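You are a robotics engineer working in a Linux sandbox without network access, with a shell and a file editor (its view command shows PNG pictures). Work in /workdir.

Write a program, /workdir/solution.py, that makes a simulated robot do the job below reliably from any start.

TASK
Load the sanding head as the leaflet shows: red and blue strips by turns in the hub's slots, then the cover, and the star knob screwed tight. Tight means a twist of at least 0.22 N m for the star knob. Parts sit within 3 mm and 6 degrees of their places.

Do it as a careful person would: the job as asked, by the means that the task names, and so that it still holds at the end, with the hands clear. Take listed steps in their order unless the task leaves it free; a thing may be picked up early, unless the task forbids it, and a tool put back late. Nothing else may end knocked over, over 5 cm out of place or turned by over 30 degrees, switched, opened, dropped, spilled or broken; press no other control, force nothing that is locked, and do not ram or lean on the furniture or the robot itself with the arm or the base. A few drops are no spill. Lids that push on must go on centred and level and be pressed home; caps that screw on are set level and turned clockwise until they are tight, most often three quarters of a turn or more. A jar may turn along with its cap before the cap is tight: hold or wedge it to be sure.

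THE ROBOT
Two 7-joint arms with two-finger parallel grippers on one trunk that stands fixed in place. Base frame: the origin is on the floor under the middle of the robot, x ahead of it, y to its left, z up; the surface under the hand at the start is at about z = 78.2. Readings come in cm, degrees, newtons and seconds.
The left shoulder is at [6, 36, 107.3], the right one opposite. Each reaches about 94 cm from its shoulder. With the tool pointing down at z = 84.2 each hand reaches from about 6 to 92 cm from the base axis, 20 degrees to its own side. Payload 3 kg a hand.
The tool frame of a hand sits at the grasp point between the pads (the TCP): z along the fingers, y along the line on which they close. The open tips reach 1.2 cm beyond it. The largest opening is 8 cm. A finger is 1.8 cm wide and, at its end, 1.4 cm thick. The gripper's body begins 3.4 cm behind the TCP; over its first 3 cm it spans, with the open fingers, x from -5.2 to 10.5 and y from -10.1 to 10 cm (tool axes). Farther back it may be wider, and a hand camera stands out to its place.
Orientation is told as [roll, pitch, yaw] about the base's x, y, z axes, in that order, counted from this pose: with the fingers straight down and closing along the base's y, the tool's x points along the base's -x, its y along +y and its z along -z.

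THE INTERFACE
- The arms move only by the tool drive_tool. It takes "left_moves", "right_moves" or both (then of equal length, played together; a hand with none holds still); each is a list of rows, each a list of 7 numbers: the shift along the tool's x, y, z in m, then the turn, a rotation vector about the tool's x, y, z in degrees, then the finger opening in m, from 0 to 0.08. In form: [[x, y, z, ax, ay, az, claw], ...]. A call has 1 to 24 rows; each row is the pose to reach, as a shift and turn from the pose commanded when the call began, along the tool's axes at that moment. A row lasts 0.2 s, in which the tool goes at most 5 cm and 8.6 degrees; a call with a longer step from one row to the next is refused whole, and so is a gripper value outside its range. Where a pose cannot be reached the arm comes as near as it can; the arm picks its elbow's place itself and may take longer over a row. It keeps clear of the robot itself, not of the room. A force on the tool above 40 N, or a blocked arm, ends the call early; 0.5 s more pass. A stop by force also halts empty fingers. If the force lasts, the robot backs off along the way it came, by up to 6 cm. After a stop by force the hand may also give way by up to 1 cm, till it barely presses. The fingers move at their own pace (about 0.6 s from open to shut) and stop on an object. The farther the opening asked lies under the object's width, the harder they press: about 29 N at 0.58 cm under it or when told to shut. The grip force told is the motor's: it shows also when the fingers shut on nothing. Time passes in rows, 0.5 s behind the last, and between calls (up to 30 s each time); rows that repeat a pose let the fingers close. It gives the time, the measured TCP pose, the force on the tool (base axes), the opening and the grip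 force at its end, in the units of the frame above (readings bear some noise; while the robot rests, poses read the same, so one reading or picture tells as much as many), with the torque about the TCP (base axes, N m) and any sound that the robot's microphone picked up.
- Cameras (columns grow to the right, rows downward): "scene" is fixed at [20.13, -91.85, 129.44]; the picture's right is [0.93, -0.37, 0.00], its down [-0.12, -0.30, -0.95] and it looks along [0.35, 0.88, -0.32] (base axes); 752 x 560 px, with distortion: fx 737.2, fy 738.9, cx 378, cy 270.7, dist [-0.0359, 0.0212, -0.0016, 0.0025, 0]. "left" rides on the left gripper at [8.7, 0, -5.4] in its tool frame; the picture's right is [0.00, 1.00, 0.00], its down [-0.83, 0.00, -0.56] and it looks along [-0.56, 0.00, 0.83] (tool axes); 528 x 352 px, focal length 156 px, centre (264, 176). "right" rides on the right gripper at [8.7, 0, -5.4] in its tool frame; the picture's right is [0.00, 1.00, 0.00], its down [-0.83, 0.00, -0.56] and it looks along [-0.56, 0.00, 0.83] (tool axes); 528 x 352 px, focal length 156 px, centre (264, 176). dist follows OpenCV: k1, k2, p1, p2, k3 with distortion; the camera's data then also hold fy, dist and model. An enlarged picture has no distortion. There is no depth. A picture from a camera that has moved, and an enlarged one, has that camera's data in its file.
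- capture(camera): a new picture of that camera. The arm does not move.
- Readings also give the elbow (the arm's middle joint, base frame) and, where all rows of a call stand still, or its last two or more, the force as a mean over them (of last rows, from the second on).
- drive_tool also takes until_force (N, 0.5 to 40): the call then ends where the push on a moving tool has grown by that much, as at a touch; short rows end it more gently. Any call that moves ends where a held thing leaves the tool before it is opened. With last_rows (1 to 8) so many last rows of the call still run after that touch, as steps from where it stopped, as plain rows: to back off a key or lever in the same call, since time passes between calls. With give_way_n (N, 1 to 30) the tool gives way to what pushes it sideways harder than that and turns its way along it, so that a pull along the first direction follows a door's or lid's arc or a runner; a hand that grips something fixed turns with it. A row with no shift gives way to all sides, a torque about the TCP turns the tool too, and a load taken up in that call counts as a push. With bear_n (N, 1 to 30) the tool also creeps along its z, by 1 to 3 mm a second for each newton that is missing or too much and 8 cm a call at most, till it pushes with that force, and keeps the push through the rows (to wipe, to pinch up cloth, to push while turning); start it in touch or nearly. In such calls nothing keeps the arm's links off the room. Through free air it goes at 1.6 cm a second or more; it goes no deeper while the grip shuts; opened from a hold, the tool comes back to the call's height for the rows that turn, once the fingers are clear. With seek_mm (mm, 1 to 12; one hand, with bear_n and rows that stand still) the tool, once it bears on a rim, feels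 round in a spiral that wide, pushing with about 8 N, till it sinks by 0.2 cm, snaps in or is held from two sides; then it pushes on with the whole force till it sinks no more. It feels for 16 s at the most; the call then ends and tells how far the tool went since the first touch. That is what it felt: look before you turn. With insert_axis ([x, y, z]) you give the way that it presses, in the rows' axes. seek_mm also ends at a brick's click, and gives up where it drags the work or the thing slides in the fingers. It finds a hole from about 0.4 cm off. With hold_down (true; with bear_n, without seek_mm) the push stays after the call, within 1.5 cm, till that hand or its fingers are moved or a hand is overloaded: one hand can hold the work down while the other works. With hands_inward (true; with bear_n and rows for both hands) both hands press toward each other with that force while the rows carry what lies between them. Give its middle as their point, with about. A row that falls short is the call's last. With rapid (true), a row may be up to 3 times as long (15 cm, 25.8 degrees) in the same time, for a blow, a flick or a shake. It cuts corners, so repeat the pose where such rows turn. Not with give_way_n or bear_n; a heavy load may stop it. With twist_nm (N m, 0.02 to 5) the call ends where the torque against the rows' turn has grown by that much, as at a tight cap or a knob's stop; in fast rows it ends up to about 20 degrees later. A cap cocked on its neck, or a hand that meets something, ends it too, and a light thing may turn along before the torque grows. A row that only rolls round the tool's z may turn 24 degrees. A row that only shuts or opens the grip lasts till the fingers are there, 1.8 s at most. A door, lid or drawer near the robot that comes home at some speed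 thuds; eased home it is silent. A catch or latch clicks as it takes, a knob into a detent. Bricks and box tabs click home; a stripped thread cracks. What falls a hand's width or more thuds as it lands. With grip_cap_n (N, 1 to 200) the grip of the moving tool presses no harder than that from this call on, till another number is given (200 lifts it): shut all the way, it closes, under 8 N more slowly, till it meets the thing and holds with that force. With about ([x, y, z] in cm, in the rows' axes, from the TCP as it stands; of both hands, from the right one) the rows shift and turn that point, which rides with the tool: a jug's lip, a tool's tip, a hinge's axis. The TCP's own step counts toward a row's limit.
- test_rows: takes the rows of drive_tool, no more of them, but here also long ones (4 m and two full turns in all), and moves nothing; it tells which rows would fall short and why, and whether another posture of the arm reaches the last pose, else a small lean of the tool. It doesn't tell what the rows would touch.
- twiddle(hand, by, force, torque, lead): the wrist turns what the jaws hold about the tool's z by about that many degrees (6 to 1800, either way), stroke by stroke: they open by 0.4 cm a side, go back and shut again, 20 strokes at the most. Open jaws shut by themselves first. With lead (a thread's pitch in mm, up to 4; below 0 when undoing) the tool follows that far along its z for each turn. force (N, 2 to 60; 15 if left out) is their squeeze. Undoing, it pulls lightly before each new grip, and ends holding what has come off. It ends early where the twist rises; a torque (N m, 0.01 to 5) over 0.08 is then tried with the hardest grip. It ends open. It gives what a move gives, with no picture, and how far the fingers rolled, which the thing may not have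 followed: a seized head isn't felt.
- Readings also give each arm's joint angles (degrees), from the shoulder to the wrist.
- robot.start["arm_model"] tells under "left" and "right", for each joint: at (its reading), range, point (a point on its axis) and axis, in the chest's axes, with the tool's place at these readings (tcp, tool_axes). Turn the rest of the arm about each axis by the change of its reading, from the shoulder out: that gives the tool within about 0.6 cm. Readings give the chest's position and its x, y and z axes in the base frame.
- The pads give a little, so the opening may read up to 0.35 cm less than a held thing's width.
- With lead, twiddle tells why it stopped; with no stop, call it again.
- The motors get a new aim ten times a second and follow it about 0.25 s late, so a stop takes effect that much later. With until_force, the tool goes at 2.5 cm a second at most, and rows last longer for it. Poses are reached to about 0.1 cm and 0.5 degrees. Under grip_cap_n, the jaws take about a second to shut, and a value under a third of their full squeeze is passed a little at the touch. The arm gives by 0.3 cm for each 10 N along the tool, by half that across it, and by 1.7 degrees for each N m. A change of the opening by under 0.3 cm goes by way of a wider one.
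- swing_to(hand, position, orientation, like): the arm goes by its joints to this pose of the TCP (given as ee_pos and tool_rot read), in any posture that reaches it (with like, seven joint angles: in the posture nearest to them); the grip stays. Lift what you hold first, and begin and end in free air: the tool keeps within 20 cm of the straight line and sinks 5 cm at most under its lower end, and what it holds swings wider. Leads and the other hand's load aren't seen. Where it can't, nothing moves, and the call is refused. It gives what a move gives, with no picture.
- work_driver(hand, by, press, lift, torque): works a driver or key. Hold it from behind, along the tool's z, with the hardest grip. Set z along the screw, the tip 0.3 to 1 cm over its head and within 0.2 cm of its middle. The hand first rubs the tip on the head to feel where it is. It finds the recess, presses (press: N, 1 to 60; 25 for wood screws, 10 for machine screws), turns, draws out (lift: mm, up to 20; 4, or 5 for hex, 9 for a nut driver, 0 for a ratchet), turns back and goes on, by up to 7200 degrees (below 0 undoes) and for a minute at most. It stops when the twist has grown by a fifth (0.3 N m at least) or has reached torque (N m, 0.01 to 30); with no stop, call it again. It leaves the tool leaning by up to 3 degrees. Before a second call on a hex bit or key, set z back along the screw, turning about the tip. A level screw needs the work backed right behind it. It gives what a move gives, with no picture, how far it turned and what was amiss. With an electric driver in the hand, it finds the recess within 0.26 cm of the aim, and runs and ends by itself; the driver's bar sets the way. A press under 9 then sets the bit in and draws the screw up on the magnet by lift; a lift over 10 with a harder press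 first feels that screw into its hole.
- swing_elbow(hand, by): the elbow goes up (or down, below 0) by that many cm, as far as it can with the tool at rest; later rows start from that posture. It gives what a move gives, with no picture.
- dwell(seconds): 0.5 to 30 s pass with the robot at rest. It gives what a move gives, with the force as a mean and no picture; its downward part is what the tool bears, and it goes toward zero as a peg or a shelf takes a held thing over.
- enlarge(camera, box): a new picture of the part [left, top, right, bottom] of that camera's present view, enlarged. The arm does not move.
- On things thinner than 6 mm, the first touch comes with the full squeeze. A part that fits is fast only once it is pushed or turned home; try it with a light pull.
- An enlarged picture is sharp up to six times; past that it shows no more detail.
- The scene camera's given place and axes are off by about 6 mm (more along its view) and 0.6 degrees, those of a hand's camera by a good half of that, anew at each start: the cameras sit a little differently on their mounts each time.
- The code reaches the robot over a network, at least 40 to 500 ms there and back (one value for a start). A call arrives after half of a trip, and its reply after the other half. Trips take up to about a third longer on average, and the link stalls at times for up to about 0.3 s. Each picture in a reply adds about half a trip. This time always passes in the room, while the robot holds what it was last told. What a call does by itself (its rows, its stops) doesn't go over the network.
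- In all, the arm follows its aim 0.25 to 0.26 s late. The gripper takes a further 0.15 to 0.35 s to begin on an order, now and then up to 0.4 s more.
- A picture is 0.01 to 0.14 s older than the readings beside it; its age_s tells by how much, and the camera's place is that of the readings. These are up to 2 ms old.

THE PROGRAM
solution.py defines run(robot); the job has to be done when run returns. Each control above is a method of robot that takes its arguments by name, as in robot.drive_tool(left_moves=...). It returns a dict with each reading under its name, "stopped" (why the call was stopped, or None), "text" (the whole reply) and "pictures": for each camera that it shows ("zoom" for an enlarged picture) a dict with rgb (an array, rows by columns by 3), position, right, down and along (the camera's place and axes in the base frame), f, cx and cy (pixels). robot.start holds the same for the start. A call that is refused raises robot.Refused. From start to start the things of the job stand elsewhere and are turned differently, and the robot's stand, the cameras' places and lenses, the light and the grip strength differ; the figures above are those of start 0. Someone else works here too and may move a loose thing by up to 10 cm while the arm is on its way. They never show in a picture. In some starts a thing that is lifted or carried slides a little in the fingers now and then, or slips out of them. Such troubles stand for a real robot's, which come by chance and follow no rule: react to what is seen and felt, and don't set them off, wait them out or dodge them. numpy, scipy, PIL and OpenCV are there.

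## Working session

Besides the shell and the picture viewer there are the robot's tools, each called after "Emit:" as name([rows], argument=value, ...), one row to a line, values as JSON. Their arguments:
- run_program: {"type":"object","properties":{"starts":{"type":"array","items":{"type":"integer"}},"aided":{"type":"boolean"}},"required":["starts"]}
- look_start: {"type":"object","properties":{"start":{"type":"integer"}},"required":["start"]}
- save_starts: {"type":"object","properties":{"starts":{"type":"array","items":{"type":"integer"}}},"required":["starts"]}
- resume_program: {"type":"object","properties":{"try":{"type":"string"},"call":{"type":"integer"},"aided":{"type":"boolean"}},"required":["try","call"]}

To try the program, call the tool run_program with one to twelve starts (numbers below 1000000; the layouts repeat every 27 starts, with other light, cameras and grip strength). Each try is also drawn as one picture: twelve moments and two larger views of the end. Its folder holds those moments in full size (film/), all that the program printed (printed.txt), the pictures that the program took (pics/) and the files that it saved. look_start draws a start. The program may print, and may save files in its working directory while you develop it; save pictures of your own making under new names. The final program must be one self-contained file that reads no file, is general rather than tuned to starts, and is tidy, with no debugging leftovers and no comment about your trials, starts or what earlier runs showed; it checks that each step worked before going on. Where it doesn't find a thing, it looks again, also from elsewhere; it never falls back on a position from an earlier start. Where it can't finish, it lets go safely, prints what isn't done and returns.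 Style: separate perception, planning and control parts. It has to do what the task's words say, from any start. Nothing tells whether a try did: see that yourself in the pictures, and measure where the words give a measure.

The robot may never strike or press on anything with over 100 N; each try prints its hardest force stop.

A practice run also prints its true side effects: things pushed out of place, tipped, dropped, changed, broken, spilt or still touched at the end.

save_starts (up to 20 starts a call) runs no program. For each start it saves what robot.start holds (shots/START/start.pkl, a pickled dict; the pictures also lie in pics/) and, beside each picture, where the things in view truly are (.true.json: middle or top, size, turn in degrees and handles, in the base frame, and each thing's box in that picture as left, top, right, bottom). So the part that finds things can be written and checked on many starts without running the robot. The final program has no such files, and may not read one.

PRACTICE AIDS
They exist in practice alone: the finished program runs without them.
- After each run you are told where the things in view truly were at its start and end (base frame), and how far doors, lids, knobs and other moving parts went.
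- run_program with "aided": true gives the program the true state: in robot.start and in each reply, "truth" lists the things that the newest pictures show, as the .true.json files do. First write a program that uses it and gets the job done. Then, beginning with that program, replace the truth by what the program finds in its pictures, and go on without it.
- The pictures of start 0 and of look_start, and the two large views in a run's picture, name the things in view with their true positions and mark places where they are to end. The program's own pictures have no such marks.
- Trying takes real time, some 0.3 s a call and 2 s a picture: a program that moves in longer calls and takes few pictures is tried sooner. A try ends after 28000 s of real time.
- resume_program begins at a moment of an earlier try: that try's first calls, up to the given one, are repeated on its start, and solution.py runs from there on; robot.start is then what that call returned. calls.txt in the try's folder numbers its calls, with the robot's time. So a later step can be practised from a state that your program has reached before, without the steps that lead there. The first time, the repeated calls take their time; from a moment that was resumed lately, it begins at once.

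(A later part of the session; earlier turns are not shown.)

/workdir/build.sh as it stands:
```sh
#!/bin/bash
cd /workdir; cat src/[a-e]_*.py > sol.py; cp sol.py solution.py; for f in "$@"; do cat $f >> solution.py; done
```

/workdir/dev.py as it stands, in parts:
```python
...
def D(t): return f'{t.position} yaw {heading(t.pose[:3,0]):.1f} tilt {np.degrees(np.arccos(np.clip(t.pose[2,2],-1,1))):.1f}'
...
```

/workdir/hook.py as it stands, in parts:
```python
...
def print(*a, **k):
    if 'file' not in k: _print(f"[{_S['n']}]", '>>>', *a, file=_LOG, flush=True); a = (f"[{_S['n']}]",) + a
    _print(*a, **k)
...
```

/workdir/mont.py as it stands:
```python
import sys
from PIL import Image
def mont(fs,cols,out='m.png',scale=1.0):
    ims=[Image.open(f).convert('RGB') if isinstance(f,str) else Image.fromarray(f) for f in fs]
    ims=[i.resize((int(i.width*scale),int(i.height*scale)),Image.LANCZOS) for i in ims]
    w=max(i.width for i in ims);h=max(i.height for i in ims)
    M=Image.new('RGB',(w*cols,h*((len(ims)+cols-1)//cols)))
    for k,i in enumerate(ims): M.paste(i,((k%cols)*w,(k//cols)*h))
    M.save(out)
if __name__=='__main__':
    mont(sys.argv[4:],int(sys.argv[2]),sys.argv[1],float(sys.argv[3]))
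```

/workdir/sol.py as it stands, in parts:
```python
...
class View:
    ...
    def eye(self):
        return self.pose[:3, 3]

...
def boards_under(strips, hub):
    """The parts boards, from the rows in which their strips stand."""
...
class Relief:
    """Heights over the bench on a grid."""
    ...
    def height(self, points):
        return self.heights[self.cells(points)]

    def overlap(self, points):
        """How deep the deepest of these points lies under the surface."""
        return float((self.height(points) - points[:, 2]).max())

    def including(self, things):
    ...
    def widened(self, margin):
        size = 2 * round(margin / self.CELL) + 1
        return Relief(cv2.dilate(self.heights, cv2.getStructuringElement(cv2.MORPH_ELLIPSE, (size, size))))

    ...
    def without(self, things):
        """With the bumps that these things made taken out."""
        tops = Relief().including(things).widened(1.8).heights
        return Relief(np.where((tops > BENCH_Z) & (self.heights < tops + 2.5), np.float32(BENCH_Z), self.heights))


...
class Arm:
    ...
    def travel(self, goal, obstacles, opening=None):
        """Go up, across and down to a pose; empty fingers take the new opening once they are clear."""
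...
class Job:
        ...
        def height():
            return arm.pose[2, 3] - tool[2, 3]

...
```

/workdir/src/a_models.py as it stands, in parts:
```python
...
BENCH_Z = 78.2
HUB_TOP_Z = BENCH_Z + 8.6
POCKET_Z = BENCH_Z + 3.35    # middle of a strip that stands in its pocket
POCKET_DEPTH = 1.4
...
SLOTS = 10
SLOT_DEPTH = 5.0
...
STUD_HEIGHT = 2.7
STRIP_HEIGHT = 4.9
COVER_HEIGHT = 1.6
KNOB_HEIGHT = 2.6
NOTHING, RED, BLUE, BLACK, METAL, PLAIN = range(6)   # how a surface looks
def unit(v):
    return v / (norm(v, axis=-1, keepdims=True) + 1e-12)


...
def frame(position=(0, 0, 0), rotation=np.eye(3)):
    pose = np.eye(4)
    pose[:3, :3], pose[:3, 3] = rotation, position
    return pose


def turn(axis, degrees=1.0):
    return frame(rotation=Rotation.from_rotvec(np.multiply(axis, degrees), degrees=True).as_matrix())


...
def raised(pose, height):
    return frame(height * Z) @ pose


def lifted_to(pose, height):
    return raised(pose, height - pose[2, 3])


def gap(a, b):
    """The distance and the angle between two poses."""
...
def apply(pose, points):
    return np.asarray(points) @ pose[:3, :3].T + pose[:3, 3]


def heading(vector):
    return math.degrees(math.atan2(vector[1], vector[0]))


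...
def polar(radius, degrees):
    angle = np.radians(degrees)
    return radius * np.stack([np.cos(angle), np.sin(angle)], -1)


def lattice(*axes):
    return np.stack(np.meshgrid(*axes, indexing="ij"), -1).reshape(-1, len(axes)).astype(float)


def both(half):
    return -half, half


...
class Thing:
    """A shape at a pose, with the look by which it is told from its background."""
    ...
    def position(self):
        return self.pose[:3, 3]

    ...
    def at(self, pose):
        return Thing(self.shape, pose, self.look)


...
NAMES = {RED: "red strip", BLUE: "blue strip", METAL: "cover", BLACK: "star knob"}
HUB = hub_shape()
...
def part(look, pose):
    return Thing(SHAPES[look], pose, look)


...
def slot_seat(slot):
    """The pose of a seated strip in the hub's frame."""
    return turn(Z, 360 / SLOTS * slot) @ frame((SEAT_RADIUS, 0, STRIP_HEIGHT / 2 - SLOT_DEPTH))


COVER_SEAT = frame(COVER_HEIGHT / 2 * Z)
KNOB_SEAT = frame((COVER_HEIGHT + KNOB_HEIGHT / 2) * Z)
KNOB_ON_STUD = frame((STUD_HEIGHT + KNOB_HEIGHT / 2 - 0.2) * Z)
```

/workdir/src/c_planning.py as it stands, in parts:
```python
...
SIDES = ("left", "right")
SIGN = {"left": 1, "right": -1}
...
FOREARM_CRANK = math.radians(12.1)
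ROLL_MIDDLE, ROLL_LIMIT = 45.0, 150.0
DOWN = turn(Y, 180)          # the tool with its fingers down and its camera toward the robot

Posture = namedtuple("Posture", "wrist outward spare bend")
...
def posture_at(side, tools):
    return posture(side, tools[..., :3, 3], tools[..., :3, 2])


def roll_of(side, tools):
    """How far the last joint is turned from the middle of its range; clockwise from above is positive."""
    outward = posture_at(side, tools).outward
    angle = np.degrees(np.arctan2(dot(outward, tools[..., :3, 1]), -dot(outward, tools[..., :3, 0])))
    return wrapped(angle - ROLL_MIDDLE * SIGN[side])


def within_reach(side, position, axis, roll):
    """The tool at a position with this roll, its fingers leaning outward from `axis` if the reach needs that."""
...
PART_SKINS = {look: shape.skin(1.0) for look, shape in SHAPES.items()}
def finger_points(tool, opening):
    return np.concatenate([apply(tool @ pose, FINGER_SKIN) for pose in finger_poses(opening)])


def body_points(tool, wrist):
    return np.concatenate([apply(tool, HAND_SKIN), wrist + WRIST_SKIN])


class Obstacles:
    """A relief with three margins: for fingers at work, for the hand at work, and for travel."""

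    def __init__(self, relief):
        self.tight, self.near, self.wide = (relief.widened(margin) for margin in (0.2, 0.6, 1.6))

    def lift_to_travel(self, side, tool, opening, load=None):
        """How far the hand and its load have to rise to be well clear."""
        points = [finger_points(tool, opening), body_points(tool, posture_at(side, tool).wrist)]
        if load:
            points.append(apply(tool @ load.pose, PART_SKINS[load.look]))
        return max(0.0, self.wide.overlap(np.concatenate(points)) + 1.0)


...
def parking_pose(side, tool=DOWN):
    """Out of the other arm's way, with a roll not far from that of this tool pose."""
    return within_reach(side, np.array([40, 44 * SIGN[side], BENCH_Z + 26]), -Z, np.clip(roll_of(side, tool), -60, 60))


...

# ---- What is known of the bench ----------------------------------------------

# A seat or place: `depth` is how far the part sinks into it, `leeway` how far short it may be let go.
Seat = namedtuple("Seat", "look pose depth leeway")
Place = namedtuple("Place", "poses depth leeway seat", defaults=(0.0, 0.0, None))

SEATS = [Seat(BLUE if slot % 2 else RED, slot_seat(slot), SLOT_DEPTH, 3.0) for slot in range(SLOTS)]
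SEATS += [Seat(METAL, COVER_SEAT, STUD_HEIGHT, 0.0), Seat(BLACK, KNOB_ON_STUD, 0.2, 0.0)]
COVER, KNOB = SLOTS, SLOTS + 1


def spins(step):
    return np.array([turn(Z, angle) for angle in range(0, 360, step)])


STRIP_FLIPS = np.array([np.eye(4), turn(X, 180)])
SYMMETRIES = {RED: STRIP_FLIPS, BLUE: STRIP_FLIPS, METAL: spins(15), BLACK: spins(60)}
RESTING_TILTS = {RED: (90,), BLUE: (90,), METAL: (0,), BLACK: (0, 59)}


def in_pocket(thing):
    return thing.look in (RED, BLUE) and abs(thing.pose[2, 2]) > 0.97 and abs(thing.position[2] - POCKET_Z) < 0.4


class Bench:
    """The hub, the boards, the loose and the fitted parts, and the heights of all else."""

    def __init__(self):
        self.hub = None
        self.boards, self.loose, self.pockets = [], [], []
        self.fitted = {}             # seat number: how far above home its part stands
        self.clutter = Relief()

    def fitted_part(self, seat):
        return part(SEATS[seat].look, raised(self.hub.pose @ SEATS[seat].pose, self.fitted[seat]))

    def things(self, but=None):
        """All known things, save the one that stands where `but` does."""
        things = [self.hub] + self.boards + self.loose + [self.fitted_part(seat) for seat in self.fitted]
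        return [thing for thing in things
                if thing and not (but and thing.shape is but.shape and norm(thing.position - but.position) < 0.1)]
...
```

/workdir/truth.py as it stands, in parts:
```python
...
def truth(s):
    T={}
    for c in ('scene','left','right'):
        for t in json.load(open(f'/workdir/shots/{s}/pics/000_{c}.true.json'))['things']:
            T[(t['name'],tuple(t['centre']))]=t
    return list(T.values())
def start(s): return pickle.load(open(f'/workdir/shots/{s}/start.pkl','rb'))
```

```bash
cd /workdir && cp -r src src_v1 && python3 - <<'E'
p='src/c_planning.py'; s=open(p).read()
head=s[:s.index("# ---- What is known of the bench")]
head=head.replace('''ROLL_MIDDLE, ROLL_LIMIT = 45.0, 150.0
''','''ROLL_MIDDLE, ROLL_LIMIT = 45.0, 150.0
CROSSING_LIMIT = 21.0        # how far a hand may go over to the side where the other one is parked
''')
head=head.replace('''    return within_reach(side, np.array([40, 44 * SIGN[side], BENCH_Z + 26]), -Z, np.clip(roll_of(side, tool), -60, 60))
''','''    position = np.array([42, 50 * SIGN[side], BENCH_Z + 26])
    return within_reach(side, position, -Z, np.clip(roll_of(side, tool), -60, 60))
''')
head=head.replace('''class Obstacles:
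    """A relief with three margins: for fingers at work, for the hand at work, and for travel."""

    def __init__(self, relief):
        self.tight, self.near, self.wide = (relief.widened(margin) for margin in (0.2, 0.6, 1.6))
''','''def backed_off(tool, distance):
    """The tool drawn back from a part: as nearly upward as the part between the pads allows."""
    closing = tool[:3, 1]
    return frame(distance * unit(Z - closing[2] * closing)) @ tool


class Obstacles:
    """A relief with three margins: for fingers at work, for the hand at work, and for travel.

    `failures` are tool poses at which something went wrong before.
    """

    def __init__(self, relief, failures=()):
        self.tight, self.near, self.wide = (relief.widened(margin) for margin in (0.2, 0.6, 1.6))
        self.failures = failures
''')
tail='''# ---- What is known of the bench ----------------------------------------------

# `depth` is how far a part sinks into a seat or place, `leeway` how far short of that it may be let go,
# and `button` the point at which it can be pressed home.
Seat = namedtuple("Seat", "look pose depth leeway button")
Place = namedtuple("Place", "poses depth leeway seat", defaults=(0.0, 0.0, None))

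SEATS = [Seat(BLUE if slot % 2 else RED, slot_seat(slot), SLOT_DEPTH, 3.0, (0.3, 0, STRIP_HEIGHT / 2))
         for slot in range(SLOTS)]
SEATS += [Seat(METAL, COVER_SEAT, STUD_HEIGHT, 0.0, (2.9, 0, -0.4)),
          Seat(BLACK, KNOB_SEAT, STUD_HEIGHT - COVER_HEIGHT, 0.7, None)]
COVER, KNOB = SLOTS, SLOTS + 1


def spins(step):
    return np.array([turn(Z, angle) for angle in range(0, 360, step)])


STRIP_FLIPS = np.array([np.eye(4), turn(X, 180)])
SYMMETRIES = {RED: STRIP_FLIPS, BLUE: STRIP_FLIPS, METAL: spins(15), BLACK: spins(60)}

# How a part can be left on the bench: attitude, step of the headings worth trying, and leeway.
STRIP_RESTS = [(turn(X, 90), 45, 1.2), (np.eye(4), 90, 0.0), (turn(Y, 90), 90, 0.0), (turn(Y, -90), 90, 0.0)]
RESTS = {RED: STRIP_RESTS, BLUE: STRIP_RESTS, METAL: [(np.eye(4), 360, 1.2), (turn(X, 78), 45, 0.0)],
         BLACK: [(np.eye(4), 360, 0.0), (turn(X, 59), 45, 0.3), (turn(X, 90), 45, 0.0)]}


def in_pocket(thing):
    return thing.look in (RED, BLUE) and abs(thing.pose[2, 2]) > 0.97 and abs(thing.position[2] - POCKET_Z) < 0.4


class Bench:
    """The hub, the boards, the loose and the fitted parts, and the heights of all else."""

    def __init__(self):
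        self.hub = None
        self.boards, self.loose, self.pockets, self.failures = [], [], [], []
        self.fitted = {}             # seat number: its part's pose in the hub's frame
        self.clutter = Relief()

    def fitted_part(self, seat):
        return part(SEATS[seat].look, self.hub.pose @ self.fitted[seat])

    def proud(self, seat):
        """How far above home a fitted part stands."""
        return self.fitted[seat][2, 3] - SEATS[seat].pose[2, 3]

    def things(self, but=None):
        """All known things, save the one that stands where `but` does."""
        things = [self.hub] + self.boards + self.loose + [self.fitted_part(seat) for seat in self.fitted]
        return [thing for thing in things
                if thing and not (but and thing.shape is but.shape and norm(thing.position - but.position) < 0.1)]

    def obstacles(self, but=None):
        return Obstacles(self.clutter.widened(0.6).including(self.things(but)), self.failures)

    def overhung(self, thing):
        """Whether a part lies under a fitted one, so that it cannot be lifted straight up."""
        points = apply(thing.pose, PART_SKINS[thing.look])
        roof = Relief().including(map(self.fitted_part, self.fitted))
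        return bool((roof.height(points[points[:, 2] < HUB_TOP_Z - SLOT_DEPTH - 0.2]) > BENCH_Z + 1).any())

    def open_seats(self, look):
        return [number for number, seat in enumerate(SEATS) if seat.look == look and number not in self.fitted]

    def loose_parts(self, look):
        return [thing for thing in self.loose if thing.look == look]

    def missing(self, look):
        return len(self.open_seats(look)) > len(self.loose_parts(look))

    def add(self, thing):
        """Note a part that was found: as fitted if it stands in an open seat, else as loose."""
        self.clutter = self.clutter.without([thing])
        for number in self.open_seats(thing.look):
            for pose in inv(self.hub.pose) @ thing.pose @ SYMMETRIES[thing.look]:
                offset = inv(SEATS[number].pose) @ pose
                aligned = offset[2, 2] > 0.995 and (number >= SLOTS or offset[0, 0] > 0.98)
                if aligned and norm(offset[:2, 3]) < 0.5 and offset[2, 3] < SEATS[number].depth - 0.25:
                    self.fitted[number] = pose
                    return
        self.loose.append(thing)

    def note_pocket(self, thing):
        if in_pocket(thing) and all(norm(pose[:3, 3] - thing.position) > 2 for pose in self.pockets):
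            self.pockets.append(frame((*thing.position[:2], POCKET_Z)) @ turn(Z, heading(thing.pose[:3, 0])))

    def seat_place(self, number):
        seat = SEATS[number]
        poses = self.hub.pose @ seat.pose @ (STRIP_FLIPS if number < SLOTS else spins(15))
        return Place(poses, seat.depth, seat.leeway, number)

    def stopovers(self, look, obstacles):
        """Free places where a part can be set down, to be taken up by another grasp or the other hand."""
        places = []
        if look in (RED, BLUE):
            places += [Place(pose @ STRIP_FLIPS, POCKET_DEPTH) for pose in self.pockets
                       if all(norm(thing.position - pose[:3, 3]) > (4.2 if in_pocket(thing) else 7.0)
                              for thing in self.loose)]
        spots = lattice([self.hub.position[0] - 20], [0, -8, 8, -16, 16], [BENCH_Z])
        patch = lattice(range(-3, 4), range(-3, 4), [0.1])
        free = [spot for spot in spots if obstacles.wide.overlap(spot + patch) < 0]
        for spot, (attitude, step, leeway) in itertools.product(free[:2], RESTS[look]):
            middle = frame(spot - part(look, attitude).corners[:, 2].min() * Z)
            places += [Place(middle @ spin @ attitude @ SYMMETRIES[look], 0.0, leeway) for spin in spins(step)]
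        return places


# ---- How a part can be held --------------------------------------------------

# The tool's pose is in the part's frame; `grazing` fingers go on down until they touch what the part lies on.
Grasp = namedtuple("Grasp", "tool width opening cost grazing", defaults=(False,))

MAKESHIFT = 7.0              # the cost of grasps that serve only to take up a fallen part


def lowest_tip(attitude):
    """From the TCP to the middle of the fingertips' lowest edge."""
    corners = apply(attitude, lattice(both(0.88), [0], [1.17]))
    return corners[corners[:, 2] < corners[:, 2].min() + 0.01].mean(0)


def strip_grasps():
    for down in (DOWN, turn(Z, 180) @ DOWN):
        by_ends = turn(Z, 90) @ down
        for lean, (x, z, cost) in itertools.product(range(-40, 41, 5), ((0.4, 1.6, 0.0), (1.3, 1.9, 0.7))):
            yield Grasp(frame((x, 0, z)) @ turn(Y, lean) @ down, 0.65, 1.7, cost)
        for lean in range(-60, 61, 5):
            yield Grasp(frame(2.05 * Z) @ turn(X, lean) @ by_ends, 5.15, 6.1, 3.0)
        for bearing, lean in itertools.product(range(-90, 91, 30), range(-45, 46, 15)):
            yield Grasp(turn(Y, bearing) @ frame(2.4 * Z) @ turn(Y, lean) @ down, 0.7, 1.8, MAKESHIFT)
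        for face in (-90, 90):
            for z, lean in itertools.product((0, 1.7), [*range(-80, 0, 10), *range(0, 60, 5), 60, 70, 80]):
                tool = turn(X, -lean * np.sign(face)) @ by_ends
                cost = 5.0 if z and 30 <= lean < 60 else MAKESHIFT
                yield Grasp(frame(z * Z) @ turn(X, face) @ frame(-lowest_tip(tool)) @ tool, 5.15, 6.1, cost, True)
            for x, lean in itertools.product((-1.2, 0.2, 1.6), range(-80, 81, 10)):
                tool = turn(Y, lean) @ down
                yield Grasp(frame(x * X) @ turn(X, face) @ frame(-lowest_tip(tool)) @ tool, 4.85, 5.8, MAKESHIFT, True)


def cover_grasps():
    for lean in range(-35, 36, 5):
        tool = turn(Y, lean) @ DOWN
        yield Grasp(frame((-0.18 - lowest_tip(tool)[2]) * Z) @ tool, 2.75, 4.2, 0.0)
    for lean in range(-180, 180, 6):
        yield Grasp(frame(-0.6 * Z) @ turn(Y, lean) @ frame(0.6 * Z) @ DOWN, 7.3, 8.0, 5.0)


def knob_grasps():
    leans = [*range(-170, -90, 10), *range(-90, 90, 5), *range(90, 181, 10)]
    for lean, (spin, width, cost) in itertools.product(leans, ((0, 3.5, 0.0), (30, 4.0, 1.0))):
        back = 0.2 if abs(lean) <= 90 else 0.8
        yield Grasp(frame(0.7 * Z) @ turn(Z, spin) @ turn(Y, lean) @ frame(back * Z) @ DOWN, width, 5.4, cost)


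GRASPS = {RED: list(strip_grasps()), METAL: list(cover_grasps()), BLACK: list(knob_grasps())}
GRASPS[BLUE] = GRASPS[RED]
SCREWING = Grasp(frame(0.9 * Z) @ DOWN, 3.5, 5.4, 0.0)


def pose_costs(side, tools, openings, rise, leeway, obstacles):
    """How awkward each tool pose is; infinite where the arm does not reach or the hand has no room."""
    low, high = posture_at(side, tools), posture_at(side, raised(tools, rise))
    spare, roll = np.minimum(low.spare, high.spare), np.abs(roll_of(side, tools))
    lean = np.degrees(np.arccos(np.clip(-tools[..., 2, 2], -1, 1)))
    crossing = np.maximum(-SIGN[side] * tools[..., 1, 3], -SIGN[side] * low.wrist[..., 1])
    costs = np.minimum(lean ** 2 / 400, lean / 15) + 3 * np.exp(-spare) + np.exp(-spare / 10) + (roll / 140) ** 8
    costs += np.clip((25 - low.bend) / 10, 0, None)         # a straight wrist makes the roll unsure
    costs[(lean > 70) | (spare < 0.1) | (crossing > CROSSING_LIMIT)] = np.inf
    costs[(roll > ROLL_LIMIT) | (np.maximum(roll, 3 * lean) > 7 * low.bend)] = np.inf
    for failure in obstacles.failures:
        alike = np.abs(tools[..., :3, 1] @ failure[:3, 1]) * (tools[..., :3, 2] @ failure[:3, 2]) > 0.93
        costs += 3.0 * alike * (norm(tools[..., :3, 3] - failure[:3, 3], axis=-1) < 2)
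    for index in map(tuple, np.argwhere(np.isfinite(costs))):
        tool = tools[index]
        fingers, body = finger_points(tool, openings[index[-1]]), body_points(tool, low.wrist[index])
        lift = max(0.0, obstacles.tight.overlap(fingers))
        shifts = [(backed_off(tool, distance) - tool)[:3, 3] for distance in (1, 2.5, 4.5) if abs(tool[2, 1]) > 0.1]
        if lift <= leeway and all(obstacles.near.overlap(body + shift) + 0.4 < lift for shift in [0] + shifts) \\
                and all(obstacles.tight.overlap(fingers + shift) < lift for shift in shifts):
            costs[index] += np.clip(obstacles.wide.overlap(body) + 1.0 - lift, 0, 2)
        else:
            costs[index] = np.inf
    return costs


def cheapest(tools, opening, rise, leeway, obstacles, extra):
    """The best hand and tool pose, with `extra` costs for each hand and pose; None if there is none."""
    costs = extra + np.array([pose_costs(side, tools, [opening] * len(tools), rise, leeway, obstacles)
                              for side in SIDES])
    side, index = np.unravel_index(costs.argmin(), costs.shape)
    return (SIDES[side], tools[index]) if np.isfinite(costs.min()) else None


def pressing_pose(bench, seat):
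    """The hand and the tool pose with which a shut finger holds a fitted part down at home."""
    button = bench.hub.pose @ SEATS[seat].pose @ frame(SEATS[seat].button)
    attitudes = np.array([spin @ turn(Y, lean) @ DOWN for spin in spins(15) for lean in range(-30, 31, 10)])
    tools = np.array([button @ frame(-lowest_tip(attitude)) @ attitude @ frame(-0.7 * Y) for attitude in attitudes])
    askew = 3 * np.abs(attitudes[:, 0, 1])
    return cheapest(tools, 0.0, bench.proud(seat) + 1, 0.45, bench.obstacles(but=bench.fitted_part(seat)), askew)


def screwing_pose(bench):
    """The hand and the tool pose that hold the threaded knob along its axis, with room to roll both ways."""
    knob = bench.fitted_part(KNOB)
    upright = frame((*bench.hub.position[:2], knob.position[2])) @ turn(Z, heading(knob.pose[:3, 0]))
    tools = upright @ SYMMETRIES[BLACK] @ SCREWING.tool
    rolls = np.array([np.abs(roll_of(side, tools)) / 60 for side in SIDES])
    return cheapest(tools, SCREWING.opening, 0.0, 0.0, bench.obstacles(but=knob), rolls ** 4)


# ---- Which hand takes which part, how, and where to --------------------------

Move = namedtuple("Move", "side thing start grasp place goal")
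Drag = namedtuple("Drag", "side thing tool shift")

HANDLING_COST = 6.0
HOPELESS = 1e4


class Access:
    """For each hand and grasp: the cheapest of a place's poses, and its cost."""

    def __init__(self, grasps, place, obstacles):
        tools = place.poses[:, None] @ np.array([grasp.tool for grasp in grasps])
        openings = [grasp.opening for grasp in grasps]
        costs = np.array([pose_costs(side, tools, openings, place.depth + 3.0, place.leeway, obstacles)
                          for side in SIDES])
        self.place, self.costs, self.choice = place, costs.min(1), costs.argmin(1)

    def pose(self, way):
        return self.place.poses[self.choice[way]]


def access_to(bench, thing, grasps):
    access = Access(grasps, Place(thing.pose @ SYMMETRIES[thing.look], POCKET_DEPTH), bench.obstacles(but=thing))
    access.costs[:, [grasp.grazing and abs(thing.pose[2, 1]) < 0.3 for grasp in grasps]] = np.inf
    if bench.overhung(thing):
        access.costs[:] = np.inf
    return access


def useful_grasps(bench, look):
    """The ordinary grasps, and the best makeshift ones for each strip that is out of its pocket."""
    grasps = [grasp for grasp in GRASPS[look] if grasp.cost < MAKESHIFT]
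    makeshift = [grasp for grasp in GRASPS[look] if grasp.cost >= MAKESHIFT]
    for thing in bench.loose_parts(look):
        if makeshift and not in_pocket(thing):
            costs = access_to(bench, thing, makeshift).costs.min(0)
            grasps += [makeshift[k] for k in np.argsort(costs)[:30] if np.isfinite(costs[k])]
    return grasps


def first_moves(bench, look):
    """For each loose part that can be brought to a seat, the first move of its way there; the cheapest first."""
    grasps, things, obstacles = useful_grasps(bench, look), bench.loose_parts(look), bench.obstacles()
    fixed = HANDLING_COST + np.array([grasp.cost for grasp in grasps])
    starts = [access_to(bench, thing, grasps) for thing in things]
    seats = [Access(grasps, bench.seat_place(number), obstacles) for number in bench.open_seats(look)]

    def distances(sources, targets):
        return np.array([[norm((a.place.poses[0] - b.place.poses[0])[:3, 3]) for b in targets] for a in sources])

    def hops(sources, targets):
        costs = [[(a.costs + b.costs + fixed).min() for b in targets] for a in sources]
        return costs + distances(sources, targets) / 30

    def ways(stopovers):
        """Gives each part a seat; a part with no way gets the nearest, which so stays open beside it."""
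        targets = seats + stopovers
        onward = np.where(np.eye(len(targets), len(seats)), 0, np.inf)          # by target and seat
        if stopovers:
            links = hops(stopovers, targets)[:, :, None]
            for _ in range(3):
                onward[len(seats):] = (links + onward).min(1)
        totals = hops(starts, targets)[:, :, None] + onward                     # by part, first target and seat
        pairs = linear_sum_assignment(np.minimum(totals.min(1), HOPELESS + 3 * distances(starts, seats)))
        return [(totals[k, :, seat].min(), k, targets[totals[k, :, seat].argmin()]) for k, seat in zip(*pairs)]

    plans = ways([])
    if max(plans)[0] > 2.5 * HANDLING_COST:
        plans = ways([Access(grasps, place, obstacles) for place in bench.stopovers(look, obstacles)])
    for cost, k, target in sorted(plans):
        if np.isfinite(cost):
            way = np.unravel_index((starts[k].costs + target.costs + fixed).argmin(), target.costs.shape)
            yield Move(SIDES[way[0]], things[k], starts[k].pose(way), grasps[way[1]], target.place, target.pose(way))


def open_shifts(thing, obstacles):
    """Level shifts that bring a part into more open ground, the best first."""
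    crowding = Relief(cv2.GaussianBlur(np.minimum(obstacles.wide.heights, HUB_TOP_Z), (0, 0), 4.5 / Relief.CELL))
    body = apply(thing.pose, 0.8 * PART_SKINS[thing.look])

    def blocked(shift):
        return np.mean(obstacles.tight.height(body + shift) > body[:, 2] + 0.35)

    def worth(shift):
        return crowding.height(thing.position) - crowding.height(thing.position + shift) - 0.04 * shift[0]

    shifts = [np.r_[polar(length, angle), 0] for length in (2.5, 5.0) for angle in range(0, 360, 15)]
    free = [shift for shift in shifts if max(blocked(share * shift) for share in (0.3, 0.6, 1)) < blocked(0) + 0.02]
    return sorted((shift for shift in free if worth(shift) > 0.02), key=worth, reverse=True)


def drag_clear(bench, thing):
    """A way to draw a part that cannot be taken up into the open, with shut fingers pressed on it; or None."""
    obstacles, top = bench.obstacles(but=thing), Relief().including([thing])
    spots = thing.position + lattice((-1.7, 0, 1.7), (-1.7, 0, 1.7), [0])
    tools = [frame(spot - lowest_tip(attitude)) @ attitude for spot in spots[top.height(spots) > BENCH_Z + 0.1]
             for attitude in (spin @ turn(Y, lean) @ DOWN for spin in spins(15) for lean in range(-50, 51, 10))]
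    tools = np.array([raised(tool, top.overlap(finger_points(tool, 0.0))) for tool in tools])
    off_centre = norm(tools[:, :2] @ (0, 0, 1.17, 1) - thing.position[:2], axis=1) / 2

    def costs_at(side, poses):
        return pose_costs(side, poses, np.zeros(len(poses)), 2.0, 0.0, obstacles)

    at_start = {side: costs_at(side, tools) + off_centre for side in SIDES}
    for shift in open_shifts(thing, obstacles):
        options = []
        for side, costs in at_start.items():
            best = np.argsort(costs)[:min(150, np.isfinite(costs).sum())]
            along = sum(costs_at(side, frame(share * shift) @ tools[best]) for share in (0.25, 0.5, 0.75, 1))
            options += [(cost, side, k) for cost, k in zip(costs[best] + along / 4, best) if np.isfinite(cost)]
        if options:
            _, side, k = min(options)
            return Drag(side, thing, tools[k], shift)
    return None


def next_action(bench, look):
    """What to do next for the loose parts of one look, or None. Fallen parts go first, while there is room."""
    moves = list(first_moves(bench, look)) if bench.loose_parts(look) else []
    for thing in bench.loose_parts(look):
        if not in_pocket(thing):
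            action = next((move for move in moves if move.thing is thing), None) or drag_clear(bench, thing)
            if action:
                return action
    return moves[0] if moves else None
'''
open(p,'w').write(head+tail)

p='src/a_models.py'; s=open(p).read()
s=s.replace("KNOB_ON_STUD = frame((STUD_HEIGHT + KNOB_HEIGHT / 2 - 0.2) * Z)\n","")
s=s.replace('''def lifted_to(pose, height):
    return raised(pose, height - pose[2, 3])


''','')
open(p,'w').write(s.rstrip('\n')+'\n')
E
grep -n "lifted_to\|KNOB_ON_STUD" src/*.py
cat > t5.py <<'E'
from dev import *
import sys
def bench_of(s):
    T=truth(s); b=Bench()
    st=[part(RED if 'red' in t['name'] else BLUE,frame(t['centre'][:2]+[POCKET_Z])@turn(Z,t['yaw'])) for t in T if 'strip' in t['name']]
    h=[t['centre'] for t in T if t['name']=='slotted hub']
    m=np.mean([a.position for a in st],0); c=h[0][:2] if h else (round((m[0]-2.5)/5)*5+2.5,round(m[1]/5)*5)
    b.hub=Thing(HUB,frame((*c,86.8))@turn(Z,-90),METAL); b.boards=boards_under(st,b.hub); b.loose=st
    for t in T:
        if 'cover' in t['name']: b.loose.append(part(METAL,frame(t['centre'])))
        if 'knob' in t['name']: b.loose.append(part(BLACK,frame(t['centre'])@turn(Z,t['yaw'])@turn(X,t['tilt'])))
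    return b
ln=lambda t:np.degrees(np.arccos(-t[2,2].clip(-1,1)))
def M(m):
    if isinstance(m,Drag): return f"DRAG {m.side[0]} {m.thing.position.round(1)} by {m.shift.round(1)} lean {ln(m.tool):.0f}"
    g=m.grasp; t0=m.start@g.tool; t1=m.goal@g.tool
    return f"{m.side[0]} w{g.width:.1f} c{g.cost} ({m.thing.position[0]:.0f},{m.thing.position[1]:.0f})->{m.place.seat if m.place.seat is not None else D(m.thing.at(m.goal))} lean {ln(t0):.0f}/{ln(t1):.0f} sp {posture_at(m.side,t0).spare:.1f}/{posture_at(m.side,t1).spare:.1f}"
def do(b,m):
    b.loose.remove(m.thing)
    if isinstance(m,Drag): b.loose.append(m.thing.at(frame(m.shift)@m.thing.pose)); return
    if in_pocket(m.thing): b.note_pocket(m.thing)
    if m.place.seat is None: b.loose.append(m.thing.at(m.goal))
    else: b.fitted[m.place.seat]=SEATS[m.place.seat].pose
if __name__=='__main__':
  for s in map(int,sys.argv[1:]):
    b=bench_of(s); t=time.time(); print('start',s,b.hub.position); n=0
    for look in (RED,BLUE,METAL,BLACK):
        for _ in range(12):
            if not b.open_seats(look): break
            m=next_action(b,look)
            if m is None: print('   NONE',look,len(b.loose_parts(look))); break
            n+=1
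            if isinstance(m,Drag) or m.place.seat is None or look==BLACK: print('  ',NAMES[look][:4],M(m))
            do(b,m)
    if KNOB in b.fitted:
        b.fitted[KNOB]=raised(b.fitted[KNOB],0.7); r=screwing_pose(b); print('   screw',r and (r[0],posture_at(*r).spare.round(2),roll_of(*r).round()), 'press',[bool(pressing_pose(b,k)) for k in (10,)])
    print('  moves',n,'time',time.time()-t)
E
./build.sh; python3 t5.py 2 7 13 17
```

```text
start 2 [67.5  0.  86.8]
   star r w3.5 c0.0 (63,-24)->11 lean 0/0 sp 22.5/9.4
   screw ('left', np.float64(9.3), np.float64(15.0)) press [False]
  moves 12 time 6.100733518600464
start 7 [67.5 -5.  86.8]
   star r w4.0 c1.0 (59,-36)->[47.5  -8.   79.73] yaw 86.7 tilt 59.0 lean 41/41 sp 26.1/27.7
   star r w4.0 c1.0 (48,-8)->11 lean 14/45 sp 28.3/18.5
   screw ('right', np.float64(11.69), np.float64(-18.0)) press [False]
  moves 13 time 7.706048965454102
start 13 [67.5  0.  86.8]
   star r w4.0 c1.0 (64,-32)->11 lean 43/15 sp 20.7/14.6
   screw ('left', np.float64(9.3), np.float64(15.0)) press [False]
  moves 12 time 5.716741323471069
start 17 [72.5 -5.  86.8]
   star r w4.0 c1.0 (77,-39)->11 lean 35/55 sp 10.1/15.4
   screw ('right', np.float64(7.2), np.float64(-20.0)) press [False]
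  moves 12 time 5.378743410110474
```

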